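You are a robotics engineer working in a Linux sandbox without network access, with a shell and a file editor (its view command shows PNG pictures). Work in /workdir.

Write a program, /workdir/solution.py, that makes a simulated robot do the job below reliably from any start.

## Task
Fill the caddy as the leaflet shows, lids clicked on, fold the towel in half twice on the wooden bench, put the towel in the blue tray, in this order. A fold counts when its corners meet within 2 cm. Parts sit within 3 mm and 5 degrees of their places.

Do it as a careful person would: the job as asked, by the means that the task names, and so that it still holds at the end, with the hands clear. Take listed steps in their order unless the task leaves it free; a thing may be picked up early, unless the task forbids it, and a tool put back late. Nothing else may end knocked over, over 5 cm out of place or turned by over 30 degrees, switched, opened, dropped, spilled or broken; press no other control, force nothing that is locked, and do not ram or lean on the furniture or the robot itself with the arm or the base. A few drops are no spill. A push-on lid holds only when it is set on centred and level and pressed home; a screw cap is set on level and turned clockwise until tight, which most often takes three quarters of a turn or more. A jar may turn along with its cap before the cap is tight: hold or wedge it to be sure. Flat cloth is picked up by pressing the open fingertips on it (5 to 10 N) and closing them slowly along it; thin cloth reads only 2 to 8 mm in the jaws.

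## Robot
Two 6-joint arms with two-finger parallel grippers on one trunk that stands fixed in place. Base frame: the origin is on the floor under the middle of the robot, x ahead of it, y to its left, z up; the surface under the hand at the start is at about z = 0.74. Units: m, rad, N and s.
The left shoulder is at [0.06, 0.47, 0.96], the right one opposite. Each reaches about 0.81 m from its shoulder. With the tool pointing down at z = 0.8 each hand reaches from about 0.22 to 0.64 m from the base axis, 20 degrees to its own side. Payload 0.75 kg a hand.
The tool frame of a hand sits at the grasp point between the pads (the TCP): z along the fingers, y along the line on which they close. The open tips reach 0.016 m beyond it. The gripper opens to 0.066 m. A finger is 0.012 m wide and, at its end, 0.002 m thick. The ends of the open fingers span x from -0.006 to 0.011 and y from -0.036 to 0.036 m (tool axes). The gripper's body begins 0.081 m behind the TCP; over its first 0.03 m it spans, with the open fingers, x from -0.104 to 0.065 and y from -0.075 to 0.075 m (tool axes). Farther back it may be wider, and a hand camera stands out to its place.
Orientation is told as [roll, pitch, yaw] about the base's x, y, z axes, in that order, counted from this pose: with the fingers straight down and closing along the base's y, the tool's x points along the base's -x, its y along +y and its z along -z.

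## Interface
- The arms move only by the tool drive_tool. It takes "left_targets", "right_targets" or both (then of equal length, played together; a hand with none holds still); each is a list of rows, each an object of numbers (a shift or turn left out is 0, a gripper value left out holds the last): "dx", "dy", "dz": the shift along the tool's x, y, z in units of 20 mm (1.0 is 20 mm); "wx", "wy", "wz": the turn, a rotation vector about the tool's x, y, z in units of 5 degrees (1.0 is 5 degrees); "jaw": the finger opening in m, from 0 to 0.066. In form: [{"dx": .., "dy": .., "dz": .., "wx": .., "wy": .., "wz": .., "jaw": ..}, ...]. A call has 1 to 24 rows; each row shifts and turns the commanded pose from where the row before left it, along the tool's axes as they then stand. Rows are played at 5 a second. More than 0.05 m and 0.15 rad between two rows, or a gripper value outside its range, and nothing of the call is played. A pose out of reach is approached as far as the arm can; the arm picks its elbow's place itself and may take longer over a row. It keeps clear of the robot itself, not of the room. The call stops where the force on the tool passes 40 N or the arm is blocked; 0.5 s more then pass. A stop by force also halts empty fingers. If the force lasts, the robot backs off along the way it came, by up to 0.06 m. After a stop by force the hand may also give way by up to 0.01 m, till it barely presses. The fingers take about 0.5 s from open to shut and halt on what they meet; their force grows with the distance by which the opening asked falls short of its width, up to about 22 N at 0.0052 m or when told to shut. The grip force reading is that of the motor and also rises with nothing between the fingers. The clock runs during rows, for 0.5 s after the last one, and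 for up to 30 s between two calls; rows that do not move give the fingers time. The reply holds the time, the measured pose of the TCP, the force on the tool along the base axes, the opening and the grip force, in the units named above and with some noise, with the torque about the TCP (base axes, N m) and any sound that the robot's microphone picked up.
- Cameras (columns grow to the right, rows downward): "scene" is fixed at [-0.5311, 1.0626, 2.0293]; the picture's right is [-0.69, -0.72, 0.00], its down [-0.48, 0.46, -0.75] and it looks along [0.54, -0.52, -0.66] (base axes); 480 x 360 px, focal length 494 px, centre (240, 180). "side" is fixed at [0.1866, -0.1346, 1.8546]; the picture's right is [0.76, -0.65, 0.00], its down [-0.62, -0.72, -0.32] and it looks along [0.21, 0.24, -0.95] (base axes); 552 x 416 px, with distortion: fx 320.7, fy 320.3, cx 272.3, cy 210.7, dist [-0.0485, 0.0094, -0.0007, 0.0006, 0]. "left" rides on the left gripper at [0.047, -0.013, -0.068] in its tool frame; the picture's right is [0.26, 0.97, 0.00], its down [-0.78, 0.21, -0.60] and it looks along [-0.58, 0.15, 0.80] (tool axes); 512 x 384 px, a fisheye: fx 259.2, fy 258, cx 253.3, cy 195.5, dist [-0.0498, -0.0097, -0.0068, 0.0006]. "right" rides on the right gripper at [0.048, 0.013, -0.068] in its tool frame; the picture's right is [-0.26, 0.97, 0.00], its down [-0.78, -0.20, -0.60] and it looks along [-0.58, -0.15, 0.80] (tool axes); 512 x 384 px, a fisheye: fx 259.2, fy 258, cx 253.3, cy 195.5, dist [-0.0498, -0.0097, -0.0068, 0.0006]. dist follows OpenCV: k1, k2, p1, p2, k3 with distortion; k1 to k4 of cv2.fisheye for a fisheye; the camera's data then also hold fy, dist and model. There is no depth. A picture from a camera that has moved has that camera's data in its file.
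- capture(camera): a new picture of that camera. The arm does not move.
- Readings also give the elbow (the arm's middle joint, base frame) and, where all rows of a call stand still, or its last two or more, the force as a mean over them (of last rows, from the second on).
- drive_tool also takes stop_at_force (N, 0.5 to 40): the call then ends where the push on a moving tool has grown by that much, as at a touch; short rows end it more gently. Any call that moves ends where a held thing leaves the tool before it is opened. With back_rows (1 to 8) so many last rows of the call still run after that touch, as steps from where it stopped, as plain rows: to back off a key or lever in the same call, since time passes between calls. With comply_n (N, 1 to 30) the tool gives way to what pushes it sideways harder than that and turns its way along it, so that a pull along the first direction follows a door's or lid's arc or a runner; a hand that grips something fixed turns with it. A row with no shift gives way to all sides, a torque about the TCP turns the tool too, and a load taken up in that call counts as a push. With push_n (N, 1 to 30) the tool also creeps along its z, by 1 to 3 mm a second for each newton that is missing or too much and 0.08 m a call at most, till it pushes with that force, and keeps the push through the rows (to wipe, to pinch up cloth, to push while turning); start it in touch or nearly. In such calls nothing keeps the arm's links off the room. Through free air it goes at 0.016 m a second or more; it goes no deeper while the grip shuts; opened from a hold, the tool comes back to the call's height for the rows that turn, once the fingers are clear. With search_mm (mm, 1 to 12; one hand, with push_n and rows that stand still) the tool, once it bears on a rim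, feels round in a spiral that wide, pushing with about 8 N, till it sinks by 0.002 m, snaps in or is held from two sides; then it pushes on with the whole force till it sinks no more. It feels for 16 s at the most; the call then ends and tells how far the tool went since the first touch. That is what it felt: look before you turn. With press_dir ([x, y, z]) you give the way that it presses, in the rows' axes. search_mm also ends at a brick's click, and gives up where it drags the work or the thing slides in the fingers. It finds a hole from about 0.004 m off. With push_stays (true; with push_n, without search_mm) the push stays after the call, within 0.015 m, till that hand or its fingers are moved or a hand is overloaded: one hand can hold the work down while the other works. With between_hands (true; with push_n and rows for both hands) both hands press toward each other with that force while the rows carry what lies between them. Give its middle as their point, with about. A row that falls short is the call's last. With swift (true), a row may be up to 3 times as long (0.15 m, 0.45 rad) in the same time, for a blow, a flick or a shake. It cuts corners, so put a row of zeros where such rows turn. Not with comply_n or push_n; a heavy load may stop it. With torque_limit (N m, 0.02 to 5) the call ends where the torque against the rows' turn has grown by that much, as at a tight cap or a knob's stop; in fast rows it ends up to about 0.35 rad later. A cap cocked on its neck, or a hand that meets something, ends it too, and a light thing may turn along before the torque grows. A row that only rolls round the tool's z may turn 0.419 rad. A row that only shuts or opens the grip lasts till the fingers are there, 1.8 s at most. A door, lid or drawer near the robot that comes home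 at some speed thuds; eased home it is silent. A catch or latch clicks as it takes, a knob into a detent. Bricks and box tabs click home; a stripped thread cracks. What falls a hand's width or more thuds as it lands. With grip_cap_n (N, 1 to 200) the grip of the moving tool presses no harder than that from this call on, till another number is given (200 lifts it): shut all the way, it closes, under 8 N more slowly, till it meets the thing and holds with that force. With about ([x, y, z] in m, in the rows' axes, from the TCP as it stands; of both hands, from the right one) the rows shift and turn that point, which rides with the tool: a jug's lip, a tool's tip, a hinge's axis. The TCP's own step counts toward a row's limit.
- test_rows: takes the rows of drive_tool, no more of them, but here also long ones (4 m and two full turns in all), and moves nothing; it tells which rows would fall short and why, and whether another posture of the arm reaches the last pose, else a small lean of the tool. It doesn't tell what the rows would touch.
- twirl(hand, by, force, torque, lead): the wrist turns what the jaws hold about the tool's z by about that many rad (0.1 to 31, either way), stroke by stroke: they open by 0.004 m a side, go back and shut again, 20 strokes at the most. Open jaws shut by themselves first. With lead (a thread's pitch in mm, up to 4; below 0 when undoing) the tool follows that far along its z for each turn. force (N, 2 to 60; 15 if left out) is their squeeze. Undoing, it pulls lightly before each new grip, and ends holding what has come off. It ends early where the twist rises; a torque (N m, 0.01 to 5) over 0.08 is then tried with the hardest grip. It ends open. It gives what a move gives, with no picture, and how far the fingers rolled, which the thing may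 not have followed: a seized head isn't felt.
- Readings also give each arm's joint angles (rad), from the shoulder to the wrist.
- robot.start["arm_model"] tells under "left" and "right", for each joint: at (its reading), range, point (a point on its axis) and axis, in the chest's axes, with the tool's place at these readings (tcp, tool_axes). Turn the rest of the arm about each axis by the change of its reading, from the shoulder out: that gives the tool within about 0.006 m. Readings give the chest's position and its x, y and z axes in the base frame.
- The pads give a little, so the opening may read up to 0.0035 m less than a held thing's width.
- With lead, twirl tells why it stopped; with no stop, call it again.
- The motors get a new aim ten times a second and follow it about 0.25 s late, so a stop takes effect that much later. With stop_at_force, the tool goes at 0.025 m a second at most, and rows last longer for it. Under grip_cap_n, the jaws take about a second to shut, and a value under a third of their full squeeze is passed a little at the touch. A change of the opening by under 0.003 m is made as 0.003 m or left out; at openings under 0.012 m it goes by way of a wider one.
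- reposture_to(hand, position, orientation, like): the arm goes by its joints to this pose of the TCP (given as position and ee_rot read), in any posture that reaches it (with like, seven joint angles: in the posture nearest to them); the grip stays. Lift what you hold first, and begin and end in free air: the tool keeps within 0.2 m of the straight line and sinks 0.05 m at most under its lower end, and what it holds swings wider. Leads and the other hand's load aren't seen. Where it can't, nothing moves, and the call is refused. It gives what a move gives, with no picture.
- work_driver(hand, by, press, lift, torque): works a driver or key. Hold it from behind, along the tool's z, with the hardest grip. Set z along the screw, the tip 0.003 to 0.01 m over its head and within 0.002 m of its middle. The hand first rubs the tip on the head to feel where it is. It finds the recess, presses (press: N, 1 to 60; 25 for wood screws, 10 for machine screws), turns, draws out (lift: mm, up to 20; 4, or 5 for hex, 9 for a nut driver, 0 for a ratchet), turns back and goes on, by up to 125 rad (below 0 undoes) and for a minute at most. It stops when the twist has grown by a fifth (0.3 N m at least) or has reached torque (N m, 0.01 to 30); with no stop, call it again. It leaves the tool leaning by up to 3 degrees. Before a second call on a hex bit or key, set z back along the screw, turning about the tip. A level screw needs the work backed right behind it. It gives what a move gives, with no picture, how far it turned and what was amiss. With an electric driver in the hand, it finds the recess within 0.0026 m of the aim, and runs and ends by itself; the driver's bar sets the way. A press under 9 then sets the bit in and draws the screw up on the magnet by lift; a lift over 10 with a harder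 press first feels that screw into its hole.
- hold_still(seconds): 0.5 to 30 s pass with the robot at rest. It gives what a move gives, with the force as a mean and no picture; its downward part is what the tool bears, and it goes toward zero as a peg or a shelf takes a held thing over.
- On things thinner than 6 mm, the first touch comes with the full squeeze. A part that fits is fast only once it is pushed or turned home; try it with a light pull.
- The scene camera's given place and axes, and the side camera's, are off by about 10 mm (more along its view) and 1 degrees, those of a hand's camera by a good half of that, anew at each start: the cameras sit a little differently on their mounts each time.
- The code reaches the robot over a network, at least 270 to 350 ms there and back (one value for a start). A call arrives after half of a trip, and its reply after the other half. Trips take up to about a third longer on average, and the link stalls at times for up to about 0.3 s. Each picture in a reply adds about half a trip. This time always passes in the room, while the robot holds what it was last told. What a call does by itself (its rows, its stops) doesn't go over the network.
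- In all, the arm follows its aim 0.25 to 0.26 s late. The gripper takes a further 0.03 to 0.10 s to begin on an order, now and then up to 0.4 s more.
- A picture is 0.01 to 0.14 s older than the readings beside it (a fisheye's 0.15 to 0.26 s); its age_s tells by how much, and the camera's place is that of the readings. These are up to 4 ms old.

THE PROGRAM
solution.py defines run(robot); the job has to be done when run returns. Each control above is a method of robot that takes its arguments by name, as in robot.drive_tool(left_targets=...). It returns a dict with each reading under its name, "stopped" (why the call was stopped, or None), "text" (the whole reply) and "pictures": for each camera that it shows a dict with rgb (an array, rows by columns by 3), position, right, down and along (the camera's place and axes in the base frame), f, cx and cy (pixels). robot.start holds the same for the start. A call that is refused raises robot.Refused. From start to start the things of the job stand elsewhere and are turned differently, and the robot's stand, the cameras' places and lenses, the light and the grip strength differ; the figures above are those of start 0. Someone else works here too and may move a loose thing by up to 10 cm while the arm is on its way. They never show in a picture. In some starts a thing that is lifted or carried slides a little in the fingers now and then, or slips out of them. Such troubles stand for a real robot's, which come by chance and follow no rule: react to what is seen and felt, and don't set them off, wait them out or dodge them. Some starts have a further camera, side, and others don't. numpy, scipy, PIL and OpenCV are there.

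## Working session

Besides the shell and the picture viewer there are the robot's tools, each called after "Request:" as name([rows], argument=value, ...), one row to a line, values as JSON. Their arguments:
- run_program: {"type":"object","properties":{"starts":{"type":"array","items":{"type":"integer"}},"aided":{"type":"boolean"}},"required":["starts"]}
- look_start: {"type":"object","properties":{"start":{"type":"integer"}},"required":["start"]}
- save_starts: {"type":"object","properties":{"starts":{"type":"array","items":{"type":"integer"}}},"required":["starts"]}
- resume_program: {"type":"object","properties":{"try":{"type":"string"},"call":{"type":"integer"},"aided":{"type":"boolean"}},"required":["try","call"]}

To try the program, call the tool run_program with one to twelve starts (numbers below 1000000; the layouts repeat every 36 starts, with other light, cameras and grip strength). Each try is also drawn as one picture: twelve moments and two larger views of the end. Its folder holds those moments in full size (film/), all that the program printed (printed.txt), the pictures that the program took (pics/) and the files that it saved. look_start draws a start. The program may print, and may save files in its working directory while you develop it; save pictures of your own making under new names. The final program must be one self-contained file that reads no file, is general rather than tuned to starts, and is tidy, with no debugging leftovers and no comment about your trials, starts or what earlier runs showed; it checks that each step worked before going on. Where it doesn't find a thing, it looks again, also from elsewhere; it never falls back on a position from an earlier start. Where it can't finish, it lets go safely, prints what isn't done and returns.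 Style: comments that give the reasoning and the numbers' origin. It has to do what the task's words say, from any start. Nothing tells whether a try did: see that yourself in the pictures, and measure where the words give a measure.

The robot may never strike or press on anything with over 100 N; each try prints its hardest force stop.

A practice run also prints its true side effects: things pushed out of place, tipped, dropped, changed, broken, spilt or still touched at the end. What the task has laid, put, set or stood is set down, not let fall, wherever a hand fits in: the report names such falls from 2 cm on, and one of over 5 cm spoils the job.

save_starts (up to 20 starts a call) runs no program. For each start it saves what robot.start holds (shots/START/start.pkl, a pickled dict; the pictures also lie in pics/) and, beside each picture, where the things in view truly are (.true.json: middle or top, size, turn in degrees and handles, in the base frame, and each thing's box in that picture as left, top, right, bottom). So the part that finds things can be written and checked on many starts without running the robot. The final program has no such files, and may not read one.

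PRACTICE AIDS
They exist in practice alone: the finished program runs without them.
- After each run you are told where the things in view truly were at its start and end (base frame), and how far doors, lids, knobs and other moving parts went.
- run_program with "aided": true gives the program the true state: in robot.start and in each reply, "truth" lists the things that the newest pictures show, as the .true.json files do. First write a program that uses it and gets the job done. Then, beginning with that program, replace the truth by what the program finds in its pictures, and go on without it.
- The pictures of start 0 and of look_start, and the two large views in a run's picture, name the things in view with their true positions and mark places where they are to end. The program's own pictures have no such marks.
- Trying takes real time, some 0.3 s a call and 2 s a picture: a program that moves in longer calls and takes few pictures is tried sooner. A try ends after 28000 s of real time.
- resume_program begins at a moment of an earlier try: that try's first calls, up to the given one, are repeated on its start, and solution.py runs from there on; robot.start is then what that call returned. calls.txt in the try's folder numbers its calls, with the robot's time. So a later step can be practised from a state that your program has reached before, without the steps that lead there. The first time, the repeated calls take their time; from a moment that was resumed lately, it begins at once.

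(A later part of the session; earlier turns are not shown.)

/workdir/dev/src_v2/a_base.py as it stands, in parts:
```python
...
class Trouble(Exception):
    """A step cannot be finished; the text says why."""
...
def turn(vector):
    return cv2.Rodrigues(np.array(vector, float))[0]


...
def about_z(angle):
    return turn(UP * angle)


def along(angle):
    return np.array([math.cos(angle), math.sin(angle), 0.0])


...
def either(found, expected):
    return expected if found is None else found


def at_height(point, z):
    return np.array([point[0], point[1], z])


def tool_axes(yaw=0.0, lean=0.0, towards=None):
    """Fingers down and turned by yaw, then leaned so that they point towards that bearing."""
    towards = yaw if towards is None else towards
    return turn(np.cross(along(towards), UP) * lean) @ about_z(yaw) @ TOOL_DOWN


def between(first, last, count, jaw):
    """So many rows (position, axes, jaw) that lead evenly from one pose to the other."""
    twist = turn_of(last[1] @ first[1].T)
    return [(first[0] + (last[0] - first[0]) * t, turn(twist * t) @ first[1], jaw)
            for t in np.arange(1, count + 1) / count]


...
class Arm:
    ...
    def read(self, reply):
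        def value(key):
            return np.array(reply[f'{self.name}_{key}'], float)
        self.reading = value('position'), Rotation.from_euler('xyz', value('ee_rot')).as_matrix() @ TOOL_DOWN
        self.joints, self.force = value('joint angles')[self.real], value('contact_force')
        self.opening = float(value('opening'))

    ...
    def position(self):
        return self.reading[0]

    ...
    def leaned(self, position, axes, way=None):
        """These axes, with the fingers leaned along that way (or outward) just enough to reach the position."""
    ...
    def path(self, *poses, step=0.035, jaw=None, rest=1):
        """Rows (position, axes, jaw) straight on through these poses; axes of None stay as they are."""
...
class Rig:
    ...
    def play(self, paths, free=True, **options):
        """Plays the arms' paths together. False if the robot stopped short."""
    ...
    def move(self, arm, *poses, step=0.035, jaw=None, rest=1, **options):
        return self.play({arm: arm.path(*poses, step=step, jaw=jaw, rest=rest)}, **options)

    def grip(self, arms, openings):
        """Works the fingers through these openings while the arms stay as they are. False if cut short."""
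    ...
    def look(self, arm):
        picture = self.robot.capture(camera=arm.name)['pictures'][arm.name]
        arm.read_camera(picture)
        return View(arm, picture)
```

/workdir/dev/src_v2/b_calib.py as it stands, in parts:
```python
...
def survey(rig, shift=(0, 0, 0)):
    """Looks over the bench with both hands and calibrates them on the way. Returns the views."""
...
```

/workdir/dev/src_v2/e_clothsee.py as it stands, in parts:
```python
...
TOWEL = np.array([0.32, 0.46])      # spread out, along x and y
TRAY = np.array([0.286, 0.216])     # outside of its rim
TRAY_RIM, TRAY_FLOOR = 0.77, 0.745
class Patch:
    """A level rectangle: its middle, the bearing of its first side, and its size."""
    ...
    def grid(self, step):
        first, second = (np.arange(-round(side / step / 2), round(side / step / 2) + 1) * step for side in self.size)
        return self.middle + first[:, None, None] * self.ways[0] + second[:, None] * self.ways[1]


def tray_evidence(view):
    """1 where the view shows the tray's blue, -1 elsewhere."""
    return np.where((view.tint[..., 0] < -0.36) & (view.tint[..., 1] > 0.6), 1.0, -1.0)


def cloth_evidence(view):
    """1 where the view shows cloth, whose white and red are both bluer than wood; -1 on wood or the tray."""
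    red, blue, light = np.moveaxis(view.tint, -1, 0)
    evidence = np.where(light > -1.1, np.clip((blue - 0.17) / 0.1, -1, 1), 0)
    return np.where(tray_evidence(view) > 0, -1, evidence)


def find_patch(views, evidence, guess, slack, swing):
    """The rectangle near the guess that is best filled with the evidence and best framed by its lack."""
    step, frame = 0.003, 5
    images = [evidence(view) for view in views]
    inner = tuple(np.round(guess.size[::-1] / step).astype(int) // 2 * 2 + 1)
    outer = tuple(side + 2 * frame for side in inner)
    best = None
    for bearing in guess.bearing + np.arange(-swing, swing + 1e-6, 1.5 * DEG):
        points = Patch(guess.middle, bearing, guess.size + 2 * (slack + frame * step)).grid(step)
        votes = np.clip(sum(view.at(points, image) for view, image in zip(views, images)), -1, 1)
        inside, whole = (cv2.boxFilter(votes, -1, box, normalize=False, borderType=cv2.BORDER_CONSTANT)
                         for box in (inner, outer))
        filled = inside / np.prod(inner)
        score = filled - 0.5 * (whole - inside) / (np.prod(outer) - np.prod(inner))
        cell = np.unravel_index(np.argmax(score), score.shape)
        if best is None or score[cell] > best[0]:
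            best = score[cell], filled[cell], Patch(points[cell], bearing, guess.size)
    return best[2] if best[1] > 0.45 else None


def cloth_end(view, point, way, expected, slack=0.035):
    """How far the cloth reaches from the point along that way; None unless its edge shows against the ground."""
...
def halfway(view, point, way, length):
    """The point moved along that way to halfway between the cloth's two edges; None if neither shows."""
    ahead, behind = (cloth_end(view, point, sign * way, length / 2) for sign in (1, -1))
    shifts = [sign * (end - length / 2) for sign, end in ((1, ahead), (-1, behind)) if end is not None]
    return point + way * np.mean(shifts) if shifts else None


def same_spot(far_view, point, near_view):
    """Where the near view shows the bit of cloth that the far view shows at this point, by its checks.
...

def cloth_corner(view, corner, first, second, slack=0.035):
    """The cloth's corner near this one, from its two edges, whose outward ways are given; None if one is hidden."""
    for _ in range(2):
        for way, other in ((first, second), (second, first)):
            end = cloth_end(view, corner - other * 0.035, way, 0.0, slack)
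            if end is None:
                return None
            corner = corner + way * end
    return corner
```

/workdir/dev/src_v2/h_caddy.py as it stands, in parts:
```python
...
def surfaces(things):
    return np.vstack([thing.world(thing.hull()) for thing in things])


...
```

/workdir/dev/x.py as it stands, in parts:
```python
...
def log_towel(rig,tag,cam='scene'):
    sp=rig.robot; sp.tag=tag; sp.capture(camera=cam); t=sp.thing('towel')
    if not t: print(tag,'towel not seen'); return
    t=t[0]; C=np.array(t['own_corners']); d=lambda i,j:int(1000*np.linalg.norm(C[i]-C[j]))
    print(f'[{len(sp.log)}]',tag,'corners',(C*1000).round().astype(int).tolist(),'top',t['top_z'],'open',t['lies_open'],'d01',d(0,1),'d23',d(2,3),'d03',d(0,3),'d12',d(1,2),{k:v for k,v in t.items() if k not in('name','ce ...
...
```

View /workdir/view/s.png

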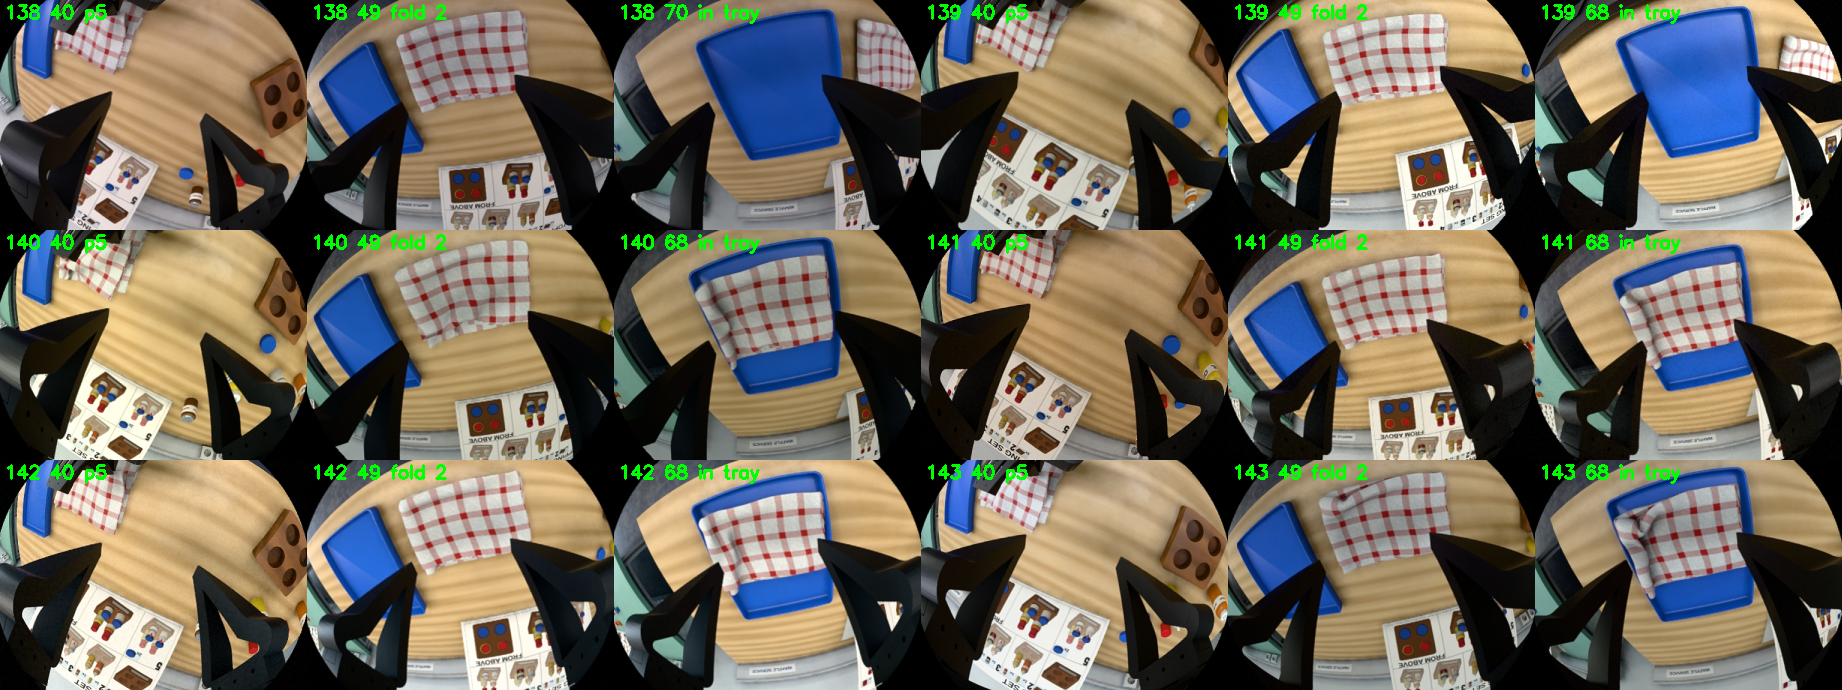

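```bash
cd /workdir; cp -r src dev/src_v3; cat > src/f_cloth.py <<'E'


# ---------------------------------------------------------------- handling cloth

AHEAD, LEFT = np.eye(3)[:2]


def tips_at(point, axes):
    """The pose that has the fingertips at this point."""
    return point - axes[:, 2] * TIP, axes


def holding(arm, tips, axes):
    """The pose that has the fingertips at this point, leaned as little as the arm's reach allows."""
    return tips_at(tips, arm.leaned(tips + UP * TIP, axes))


def holds_cloth(*arms):
    return all(arm.opening > 0.0008 for arm in arms)    # a layer reads 1 mm


def carry_cloth(rig, paths):
    if not rig.play(paths):
        raise Trouble('an arm was stopped while it carried the towel')
    if not holds_cloth(*paths):
        raise Trouble('the towel slipped out of the fingers')


def release_cloth(rig, arms, opening=0.024):
    """Opens a little, so that the fingers don't spread the cloth, and draws them out along their length."""
    rig.grip(arms, [opening] * 3)
    rig.play({arm: arm.path((arm.goal[0] - arm.goal[1][:, 2] * 0.06, None), step=0.012, rest=0) for arm in arms})


def pinch(rig, arms, pose, width, push):
    """Presses the open fingertips down with so many newtons and shuts them slowly.

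    pose(arm, height, jaw) is the hand's pose with the tips that far over the bench and that far apart.
    True if every hand has cloth after a short lift; else they let go.
    """
    def sink(height, step):
        return {arm: arm.path(pose(arm, height, width), step=step, jaw=width) for arm in arms}

    def row(arm, jaw, force):
        return *pose(arm, ground[arm], jaw), jaw, force

    ground = dict.fromkeys(arms, 0.0)
    if (rig.play(sink(0.02, 0.015)) and rig.play(sink(0.016, 0.01))
            and rig.play({arm: rows[:-1] + [row(arm, width, push / 2)] * 2 for arm, rows in sink(0, 0.005).items()},
                         free=False)):
        # The cloth's thickness and the height's error are now in the reading: push on from there.
        ground = {arm: arm.position[2] - arm.goal[0][2] for arm in arms}
        rig.play({arm: [row(arm, width, push)] for arm in arms}, free=False)
        jaws = [*np.arange(width - 0.0035, 0, -0.0035), 0, 0, 0]    # smaller steps than 3 mm are left out
        for _ in range(3):      # cloth that shifts between the pads can stop the call
            if rig.play({arm: [row(arm, jaw, push) for jaw in jaws] for arm in arms}, free=False):
                break
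            jaws = [jaw for jaw in jaws if jaw < max(arm.opening for arm in arms)] + [0]
        rig.play({arm: [row(arm, 0, push / 2)] + arm.path(pose(arm, ground[arm] + 0.02, 0), step=0.007) for arm in arms})
        print('pinched',[arm.opening for arm in arms])  #D
        if holds_cloth(*arms):
            return True
        rig.play({arm: arm.path(pose(arm, 0.008, 0), step=0.01) for arm in arms})
    release_cloth(rig, arms)
    return False
E
cat > src/g_towel.py <<'E'


# ---------------------------------------------------------------- folding the towel

TRIES = 3
PACKET = np.array([0.16, 0.225])    # the towel folded twice; the second fold's loop takes up some length
INSET = {'left': 0.032, 'right': 0.026}     # from a hand to the towel's end; the left one keeps off the caddy
TO_CORNER = np.array([0.136, 0.034])    # from the tips to the corner that trails from them (the pleat takes 24 mm)
# The right fingertips' way for the second fold, counted from its end: towards the hem, along the crease and up
# (mm), then the hand's turn and lean (degrees). It stays within half the crease's length of the crease's middle,
# so the lying half is never tugged, and swings out over the hem, so the corners trail and aren't tucked under.
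SWING = [(45, -300, 160, -70, 0), (75, -250, 165, -35, 0), (100, -215, 155, -10, 0), (120, -175, 135, 10, 5),
         (125, -128, 115, 30, 10), (115, -87, 90, 45, 15), (94, -47, 68, 60, 20)]
# Two stops on its last stretch: the pose, where the trailing corner lies then in a fold that comes out true
# (mm from the lying corner, as measured), and what share of a miss along each side the hand makes up for.
SWING_STOPS = [((60, -18, 45, 73, 22), (51, -60), (0.0, 0.35)), ((28, -4, 32, 82, 25), (28, -27), (0.9, 0.9))]


def find_towel_and_tray(rig):
    """The spread towel lies in the middle of the bench and the tray on its right, give or take 0.15 m."""
    for shift in ((0, 0, 0), (0.03, 0.06, 0.05), (0, -0.05, 0.08)):
        views = survey(rig, shift)
        towel = find_patch(views, cloth_evidence, Patch(rig.bench + [-0.08, 0, 0.002], 0, TOWEL), 0.14, 15 * DEG)
        tray = find_patch(views[1::2], tray_evidence,
                          Patch(at_height(rig.bench - [0.14, 0.365, 0], TRAY_RIM), 0, TRAY), 0.16, 30 * DEG)
        if towel and tray:
            return towel, tray
    raise Trouble(f"the {'tray' if towel else 'towel'} is nowhere to be seen")


def find_from_above(rig, what, evidence, guess, slack):
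    """Finds a patch with the right hand's camera, from ever higher up. Returns it and the view."""
    right = rig.right
    for height, wider in ((0.93, 0.0), (1.0, 0.06), (1.07, 0.12)):
        # From beside its near half, the camera sees it between and behind the fingers.
        rig.move(right, holding(right, at_height(guess.middle - AHEAD * 0.05, height), TOOL_DOWN), jaw=OPEN, rest=2)
        rig.robot.tag=what  #D
        view = rig.look(right)
        patch = find_patch([view], evidence, guess, slack + wider, (12 + 150 * wider) * DEG)
        if patch:
            return patch, view
    raise Trouble(f'the {what} is nowhere to be seen')


def crease_axes(arm, bearing):
    """The fingers close along the towel's short side; the left hand leans away from the caddy beside it."""
    return tool_axes(bearing - 90 * DEG, 15 * DEG if arm.side > 0 else 0.0, bearing + 90 * DEG)


def pinch_midline(rig, towel):
    """Takes the towel halfway along both short sides. Returns the two points, or None."""
    ahead, across = towel.ways
    points = {arm: towel.middle + across * arm.side * (TOWEL[1] / 2 - INSET[arm.name]) for arm in rig.arms}
    axes = {arm: crease_axes(arm, towel.bearing) for arm in rig.arms}
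    width = 0.040   # the pleat is then deep enough to hold
    # From high up a hand sees both long edges; from low down it sees to the millimetre where it is on the checks.
    # The hands turn by way of straight ahead, as the other way round ends at the wrist's stop.
    rig.play({arm: arm.path(*(holding(arm, at_height(points[arm], 0.97), facing)
                              for facing in (TOOL_DOWN, tool_axes(towel.bearing - 90 * DEG))), rest=2)
              for arm in rig.arms})
    rig.robot.tag='high'  #D
    high = {arm: rig.look(arm) for arm in rig.arms}
    there = find_patch(list(high.values()), cloth_evidence, towel, 0.06, 3 * DEG)
    if there is None or np.linalg.norm(there.middle - towel.middle) > 0.025:     # it has been moved
        return None
    middles = {arm: halfway(high[arm], points[arm], ahead, TOWEL[0]) for arm in rig.arms}
    if all(middle is None for middle in middles.values()):
        return None
    points = {arm: either(middles[arm], points[arm]) for arm in rig.arms}
    rig.play({arm: arm.path(holding(arm, at_height(points[arm], 0.815), axes[arm]), jaw=width, rest=2)
              for arm in rig.arms})
    rig.robot.tag='low'  #D
    for arm in rig.arms:
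        low, outward, inset = rig.look(arm), across * arm.side, INSET[arm.name]
        point = either(same_spot(high[arm], points[arm], low), points[arm])
        points[arm] = point + outward * (either(cloth_end(low, point, outward, inset, 0.02), inset) - inset)
    points[rig.right] += ahead * RIGHT_BIAS
    taken = pinch(rig, rig.arms, lambda arm, height, _: tips_at(at_height(points[arm], BENCH_Z + height), axes[arm]),
                  width, 9.0)
    return points if taken else None
RIGHT_BIAS = 0.004


def crease_place(towel, tray, caddy):
    """The middle of the first fold: level with the tray, no nearer than the hands can lean, and with
    room for a finger between the towel's ends and the tray and the caddy, as far as these leave any."""
    right = tray.grid(0.01)[..., 1].max() + 0.03 + TOWEL[1] / 2
    left = surfaces([caddy])[:, 1].min() - 0.02 - TOWEL[1] / 2
    y = np.clip(towel.middle[1], right, left) if right < left else max(0.4 * left + 0.6 * right, right - 0.012)
    return np.array([np.clip(tray.middle[0] - 0.09, max(0.31, rig_front + 0.07), 0.375), y, BENCH_Z])


def first_fold(rig, caddy):
    """Lifts the towel by its midline, so that the halves hang together, and lays it down with the crease nearest.

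    Both hands keep their hold. Returns where their tips are and the tray.
    """
    for _ in range(TRIES):
        towel, tray = find_towel_and_tray(rig)
        log_towel(rig,'start')  #D
        points = pinch_midline(rig, towel)
        if points:
            break
        rig.play({arm: arm.path(holding(arm, at_height(arm.goal[0], 0.97), TOOL_DOWN)) for arm in rig.arms})
    else:
        raise Trouble('the towel cannot be picked up')
    half = np.linalg.norm(points[rig.left] - points[rig.right]) / 2 - 0.002     # a little slack
    ends = {arm: crease_place(towel, tray, caddy) + LEFT * arm.side * half for arm in rig.arms}

    def pose(arm, back, height, lean=0.0):
        # The left hand, which lets go first, leans so that its pleat falls away from the cloth.
        lean *= DEG if arm is rig.left else 0
        return holding(arm, ends[arm] + [back, 0, height], turn(-LEFT * lean) @ crease_axes(arm, 0.0))

    # It hangs 0.14 m from the tips.
    carry_cloth(rig, {arm: arm.path(holding(arm, at_height(points[arm], 0.905), crease_axes(arm, towel.bearing)),
                                    step=0.015, rest=0) for arm in rig.arms})
    carry_cloth(rig, {arm: arm.path(pose(arm, 0.20, 0.17), step=0.015, rest=6) for arm in rig.arms})
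    # The hem first meets the bench at a shallow angle, so that both layers trail the same way;
    # then the hands sink no faster than they draw, which keeps the cloth from piling up.
    paths = {}
    for arm in rig.arms:
        stops = [arm.goal, pose(arm, 0.11, 0.115), pose(arm, 0.05, 0.045, 10), pose(arm, 0, 0.012, 25)]
        rows = [row for a, b, count in zip(stops, stops[1:], (8, 11, 5)) for row in between(a, b, count, 0.0)]
        paths[arm] = rows + rows[-1:] * 5
    carry_cloth(rig, paths)
    log_towel(rig,'fold 1')  #D
    return ends, tray


def draw_aside(rig, ends, tray):
    """Draws the folded towel along until the right hand can reach its left end, where the left hand then lets go.

    The right end rises clear of the tray. Returns where the left hand held it.
    """
    left, right = rig.arms
    span = np.linalg.norm(ends[left] - ends[right])
    # The second fold comes half a span from the left hand, and wants room for a tilted hand beside the tray.
    y = min(ends[left][1], tray.grid(0.01)[..., 1].max() + 0.08 + span / 2, 0.085)
    count = max(8, int((ends[left][1] - y) / 0.012))
    paths = {left: [], right: []}
    for share in np.arange(1, count + 1) / count:
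        point, height = ends[left] + LEFT * (y - ends[left][1]) * share, 0.012 + 0.098 * min(1, 2 * share)
        apart = math.sqrt(span ** 2 - height ** 2) - 0.11 * height      # the crease sags, so it spans less
        paths[left].append((*holding(left, point + UP * 0.012, left.goal[1]), 0.0))
        paths[right].append((*holding(right, point + [0, -apart, height], crease_axes(right, 0.0)), 0.0))
    carry_cloth(rig, paths)
    release_cloth(rig, [left])
    return point


def watch_corner(rig, held):
    """Puts the left hand where it sees the hem and leaves room for the right one.

    Returns the lying half's outer corner and the bearing of its short side.
    """
    left = rig.left
    rig.move(left, holding(left, held + [0.03, 0.07, 0.16], tool_axes(-45 * DEG)), jaw=OPEN, rest=0)
    for offset, slack in (((0.075, 0.14, 0.195), 0.05), ((0.04, 0.14, 0.23), 0.12)):
        rig.move(left, holding(left, held + offset, tool_axes(0, 20 * DEG, -90 * DEG)), rest=2)
        rig.robot.tag='static'  #D
        view = rig.look(left)
        corner = cloth_corner(view, held + [TO_CORNER[0], 0.02, 0], 0.0, slack)
        if corner is not None:
            near, far = (cloth_end(view, corner - LEFT * back, AHEAD, 0.0, 0.045) for back in (0.02, 0.13))
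            bearing = 0.0 if near is None or far is None else math.atan2(far - near, 0.11)
            return either(cloth_corner(view, corner, bearing, 0.01), corner), bearing
    raise Trouble("the towel's corner is nowhere to be seen")


def second_fold(rig, held):
    """The right hand, which still has the crease, brings its end over onto the other, watched by the left one.

    Returns the folded towel and whether its corners were seen to meet.
    """
    left, right = rig.arms
    corner, bearing = watch_corner(rig, held)
    C=log_towel(rig,'drawn'); print('seen static',((corner-C[2:].mean(0))[:2]*1000).round(),'bearing %.1f'%(bearing/DEG))  #D
    ways = about_z(bearing).T[:2]
    lying = Patch(corner - PACKET / 2 @ ways, bearing, PACKET)

    def pose(ahead, across, height, yaw, lean):
        tips = at_height(corner + (np.array([ahead, across]) / 1000 - TO_CORNER + shift) @ ways, BENCH_Z + height / 1000)
        return holding(right, tips, tool_axes(bearing + yaw * DEG, lean * DEG, bearing + (yaw - 90) * DEG))

    def swing(*stops, step=0.012):
        carry_cloth(rig, {right: right.path(*(pose(*stop) for stop in stops), step=step)})

    stops = SWING
    for _ in range(TRIES):
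        shift = np.zeros(2)
        for stop, expected, share in SWING_STOPS:
            swing(*stops, stop)
            stops, expected = [], np.array(expected) / 1000
            C=log_towel(rig,'p4' if share[0]==0 else 'p5')  #D
            # The top half turns by twice the angle by which the fold is still askew.
            seen = cloth_corner(rig.look(left), corner + expected @ ways, bearing - stop[0] / 200, 0.06, lying)
            miss = None if seen is None else ways @ (seen - corner) - expected
            if miss is not None:
                # Drawn towards the robot, the corner also swings to the left, by 0.6 of that.
                made_up = miss * share
                shift += np.clip([-made_up[0], -made_up[1] - 0.6 * made_up[0]], (-0.015, -0.008), (0.015, 0.025))
            print('seen',seen is not None and (((seen-C[:2].mean(0))[:2]*1000).round(),(miss*1000).round()),(shift*1000).round())  #D
        # Cloth cannot be pushed back, and a wrinkle in the hem drops out only when it is lifted again.
        true = miss is not None and abs(miss[0]) < 0.022 and -0.03 < miss[1] + 0.6 * miss[0] < 0.018
        if true or _ == TRIES - 1:
            break
        stops = SWING[:1:-1] + SWING[1:]
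    # The tips stay high until they are there, or they would drag the lying half along.
    swing((0, 0, 28, 90, 25), (0, 0, 15, 90, 25), step=0.008)
    release_cloth(rig, [right])
    rig.robot.tag='laid'  #D
    outer = cloth_corner(rig.look(left), corner, bearing, 0.04)
    print('seen outer',outer is not None and ((outer-corner)[:2]*1000).round(),true)  #D
    rig.move(left, (np.array([0.36, 0.30, 1.0]), TOOL_DOWN))
    return lying, true and outer is not None and np.linalg.norm(outer - corner) < 0.02


def scoop_loop(rig, packet, tray, depth):
    """Takes the folded towel by the loop of its second fold, which holds all four layers together.

    The hand is tilted, so that the lower tip gets under the loop. It takes no more than the loop, as the upper
    tip would otherwise gather more of the top layers than the lower one of the bottom, and shift the corners.
    Returns the point held and the tilt, or None.
    """
    right, width, gap = rig.right, 0.036, 0.010
    ahead, across = packet.ways
    point = packet.middle - across * PACKET[1] / 2
    rig.move(right, holding(right, at_height(point, BENCH_Z + 0.08), tool_axes(packet.bearing)), rest=2)
    rig.robot.tag='hover'  #D
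    end = cloth_end(rig.look(right), at_height(point, BENCH_Z + 0.014), -across, 0.0)   # widest at half its height
    if end is None:
        return None
    point = at_height(point - across * end, BENCH_Z)
    # At the rim's height the lower finger stands out by 14 mm, and 1 mm more for each degree of tilt.
    room = (point - tray.middle) @ tray.ways[1] - TRAY[1] / 2 - gap - 0.008
    tilt = np.clip((room - 0.014) / 0.001, 0, 30) * DEG
    axes = right.leaned(point + across * depth + UP * TIP, tool_axes(packet.bearing, tilt, packet.bearing + 90 * DEG), ahead)
    print('scoop room',room,tilt/DEG,end)  #D

    def pose(_, height, jaw):   # the lower tip slides along the bench while the upper one comes down
        lower = point + across * (depth - (gap + depth) * jaw / width) + UP * height
        return tips_at(lower + axes[:, 1] * jaw / 2, axes)

    rig.move(right, pose(right, 0.04, width), step=0.02, jaw=width)
    return (point + across * depth, tilt) if pinch(rig, [right], pose, width, 6.0) else None


def put_in_tray(rig, packet, tray):
    """Draws the towel over the tray's rim by its last fold. Hanging free, its layers would fan out."""
    right = rig.right
    for depth in (0.017, 0.021, 0.025, 0.030):
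        tray, _ = find_from_above(rig, 'tray', tray_evidence, tray, 0.11)
        packet, view = find_from_above(rig, 'folded towel', cloth_evidence, packet, 0.05)
        if depth==0.017: log_towel(rig,'fold 2')  #D
        across = packet.ways[1]
        open_end = packet.middle + across * either(cloth_end(view, packet.middle, across, PACKET[1] / 2), PACKET[1] / 2)
        taken = scoop_loop(rig, packet, tray, depth)
        if taken:
            break
    else:
        raise Trouble('the folded towel cannot be picked up')
    held, tilt = taken
    print('four jaw',right.opening)  #D
    line = tray.middle + tray.ways[0] * np.clip((held - tray.middle) @ tray.ways[0], -0.025, 0.025)

    def tips(point, z, bearing=tray.bearing, tilt=tilt):
        return holding(right, at_height(point, z), tool_axes(bearing, tilt, bearing + 90 * DEG))

    # The open end has to drop in 10 mm clear of the left wall, which is 0.103 m from the middle.
    end = 0.103 - 0.010 - (open_end - held) @ across
    carry_cloth(rig, {right: right.path(tips(held - across * 0.015, 0.79, packet.bearing),
                                        tips(held - across * 0.06, 0.84, packet.bearing),
                                        tips(line + tray.ways[1] * 0.02, 0.84),
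                                        tips(line + tray.ways[1] * end, TRAY_FLOOR + 0.04), step=0.012)})
    log_towel(rig,'across')  #D
    # The towel is a little longer than the tray is wide, so the loop is set down inside the right wall.
    rig.move(right, tips(line - tray.ways[1] * 0.078, TRAY_FLOOR + 0.022, tilt=5 * DEG), step=0.008)
    release_cloth(rig, [right], 0.02)
    tray, view = find_from_above(rig, 'tray', tray_or_cloth_evidence, tray, 0.02)
    log_towel(rig,'in tray')  #D
    if not lies_in(view, tray):
        raise Trouble("the towel doesn't lie wholly in the tray")
E
python - <<'E'
import re
p='/workdir/src/g_towel.py'; s=open(p).read()
s=s.replace("np.clip(tray.middle[0] - 0.09, max(0.31, rig_front + 0.07), 0.375)","np.clip(tray.middle[0] - 0.09, 0.31, 0.375)")
open(p,'w').write(s)
p='/workdir/src/e_clothsee.py'; s=open(p).read()
i=s.index('def cloth_corner')
s=s[:i]+'''def cloth_corner(view, guess, bearing, slack, covered=None):
    """The cloth's corner near the guess that points between this bearing and its left; None if none shows.

    Cloth within the patch covered doesn't count, as it may belong to a layer below.
    """
    inner, outer = 22, 10   # mm of cloth within the corner and of wood round it
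    points = Patch(at_height(guess, BENCH_Z + 0.002), bearing, [2 * (slack + inner / 1000)] * 2).grid(0.001)
    votes = view.at(points, cloth_evidence(view))
    if covered is not None:
        votes = np.where(covered.holds(points, 0.004), np.minimum(votes, 0), votes)
    beyond = np.mgrid[-inner:inner + 1, -inner:inner + 1].max(0)
    inside, ring = beyond <= 0, (beyond > 0) & (beyond <= outer)
    kernel = (inside / inside.sum() - ring / ring.sum()) / 2
    score = cv2.matchTemplate(votes.astype(np.float32), kernel.astype(np.float32), cv2.TM_CCORR)
    row, column = np.unravel_index(np.argmax(score), score.shape)
    cloth_corner.q = score.max()  #D
    return points[row + inner, column + inner] if score.max() > 0.6 else None     # a straight edge scores 0.55


def lies_in(view, tray):
    """Whether the view shows a folded towel's worth of cloth in the tray, and next to none round it."""
    points = Patch(tray.middle, tray.bearing, tray.size + 0.08).grid(0.002)
    cloth = view.at(points, cloth_evidence(view)) > 0.5
    inside = tray.holds(points, 0.012)      # what stands up against a wall shows beyond it
    print('in tray',cloth[inside].sum()*0.002**2/(TOWEL.prod()/4),cloth[~inside].sum()/cloth[inside].sum())  #D
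    return cloth[inside].sum() * 0.002 ** 2 > 0.6 * TOWEL.prod() / 4 and cloth[~inside].sum() < 0.1 * cloth[inside].sum()
'''
s=s.replace('''        return self.middle + first[:, None, None] * self.ways[0] + second[:, None] * self.ways[1]
''','''        return self.middle + first[:, None, None] * self.ways[0] + second[:, None] * self.ways[1]

    def holds(self, points, margin):
        return (np.abs((points - self.middle) @ self.ways.T) < self.size / 2 + margin).all(-1)
''')
s=s.replace('''def find_patch(views''','''def tray_or_cloth_evidence(view):
    return np.maximum(tray_evidence(view), cloth_evidence(view))


def find_patch(views''')
open(p,'w').write(s)
E
cat src/i_run.py; cat dev/sol_all.py; cat dev/sol_flip.py | tail -12
```

```text
# ---------------------------------------------------------------- the job

def let_go(rig, filler):
    """Sets down what the hands hold and takes them up, clear of the work."""
    try:
        if filler.item:
            filler.put_down()
        arms = [arm for arm in rig.arms if arm.jaw < 0.001 and not filler.item]     # shut on the towel
        if arms:
            rig.play({arm: arm.path(holding(arm, at_height(arm.goal[0], BENCH_Z + 0.035), arm.goal[1]), step=0.012)
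                      for arm in arms}, free=False)
            release_cloth(rig, arms)
        rig.play({arm: arm.path(holding(arm, at_height(arm.goal[0], max(arm.goal[0][2], 0.95)), arm.goal[1]), step=0.015)
                  for arm in rig.arms})
    except (Trouble, rig.robot.Refused) as trouble:
        print(f'The hands could not be cleared: {trouble}.')


def run(robot):
    rig = Rig(robot)
    filler = Filler(rig)
    undone = ['filling the caddy', 'the first fold', 'the second fold', 'putting the towel in the tray']
    try:
        filler.fill()
        undone.pop(0)
        strip, tray = first_fold(rig, filler.caddy)
        undone.pop(0)
        packet = second_fold(rig, strip, tray)
        undone.pop(0)
        put_in_tray(rig, packet, tray)
        print('Done: the caddy is filled and the folded towel lies in the tray.')
    except (Trouble, robot.Refused) as trouble:
        print(f"Stopped, as {trouble}. Not done: {', '.join(undone)}.")
        let_go(rig, filler)
exec(open('/workdir/dev/x.py').read())
whole=run
def run(robot):
    sp=Spy(robot)
    try: whole(sp)
    finally: sp.save()
    rig.move(right, tips(end + across * 0.01, 0.754), tips(end + across * 0.065, 0.754), step=0.01, rest=0)
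def run(robot):
    global PACKET_PINCH,PACKET_TILT
    sp=Spy(robot); rig=Rig(sp); n=startno()
    t=[t for t in robot.start['truth'] if 'caddy' in t['name']]
    caddy=Caddy(at_height(t[0]['centre'],.74),about_z((t[0]['yaw']+90)*DEG)) if t else Caddy([0.35,0.4,.74])
    inset=0.066; W=[0.041,0.048][n%2]; print('VAR',inset,W)
    PACKET_PINCH,PACKET_TILT=0.038,-3
    try:
        strip,tray=first_fold(rig,caddy); packet=flip(rig,strip,tray,inset,W,0.004,old); put_in_tray(rig,packet,tray)
    except Trouble as e: print('STOP',e)
    finally: sp.save()
```

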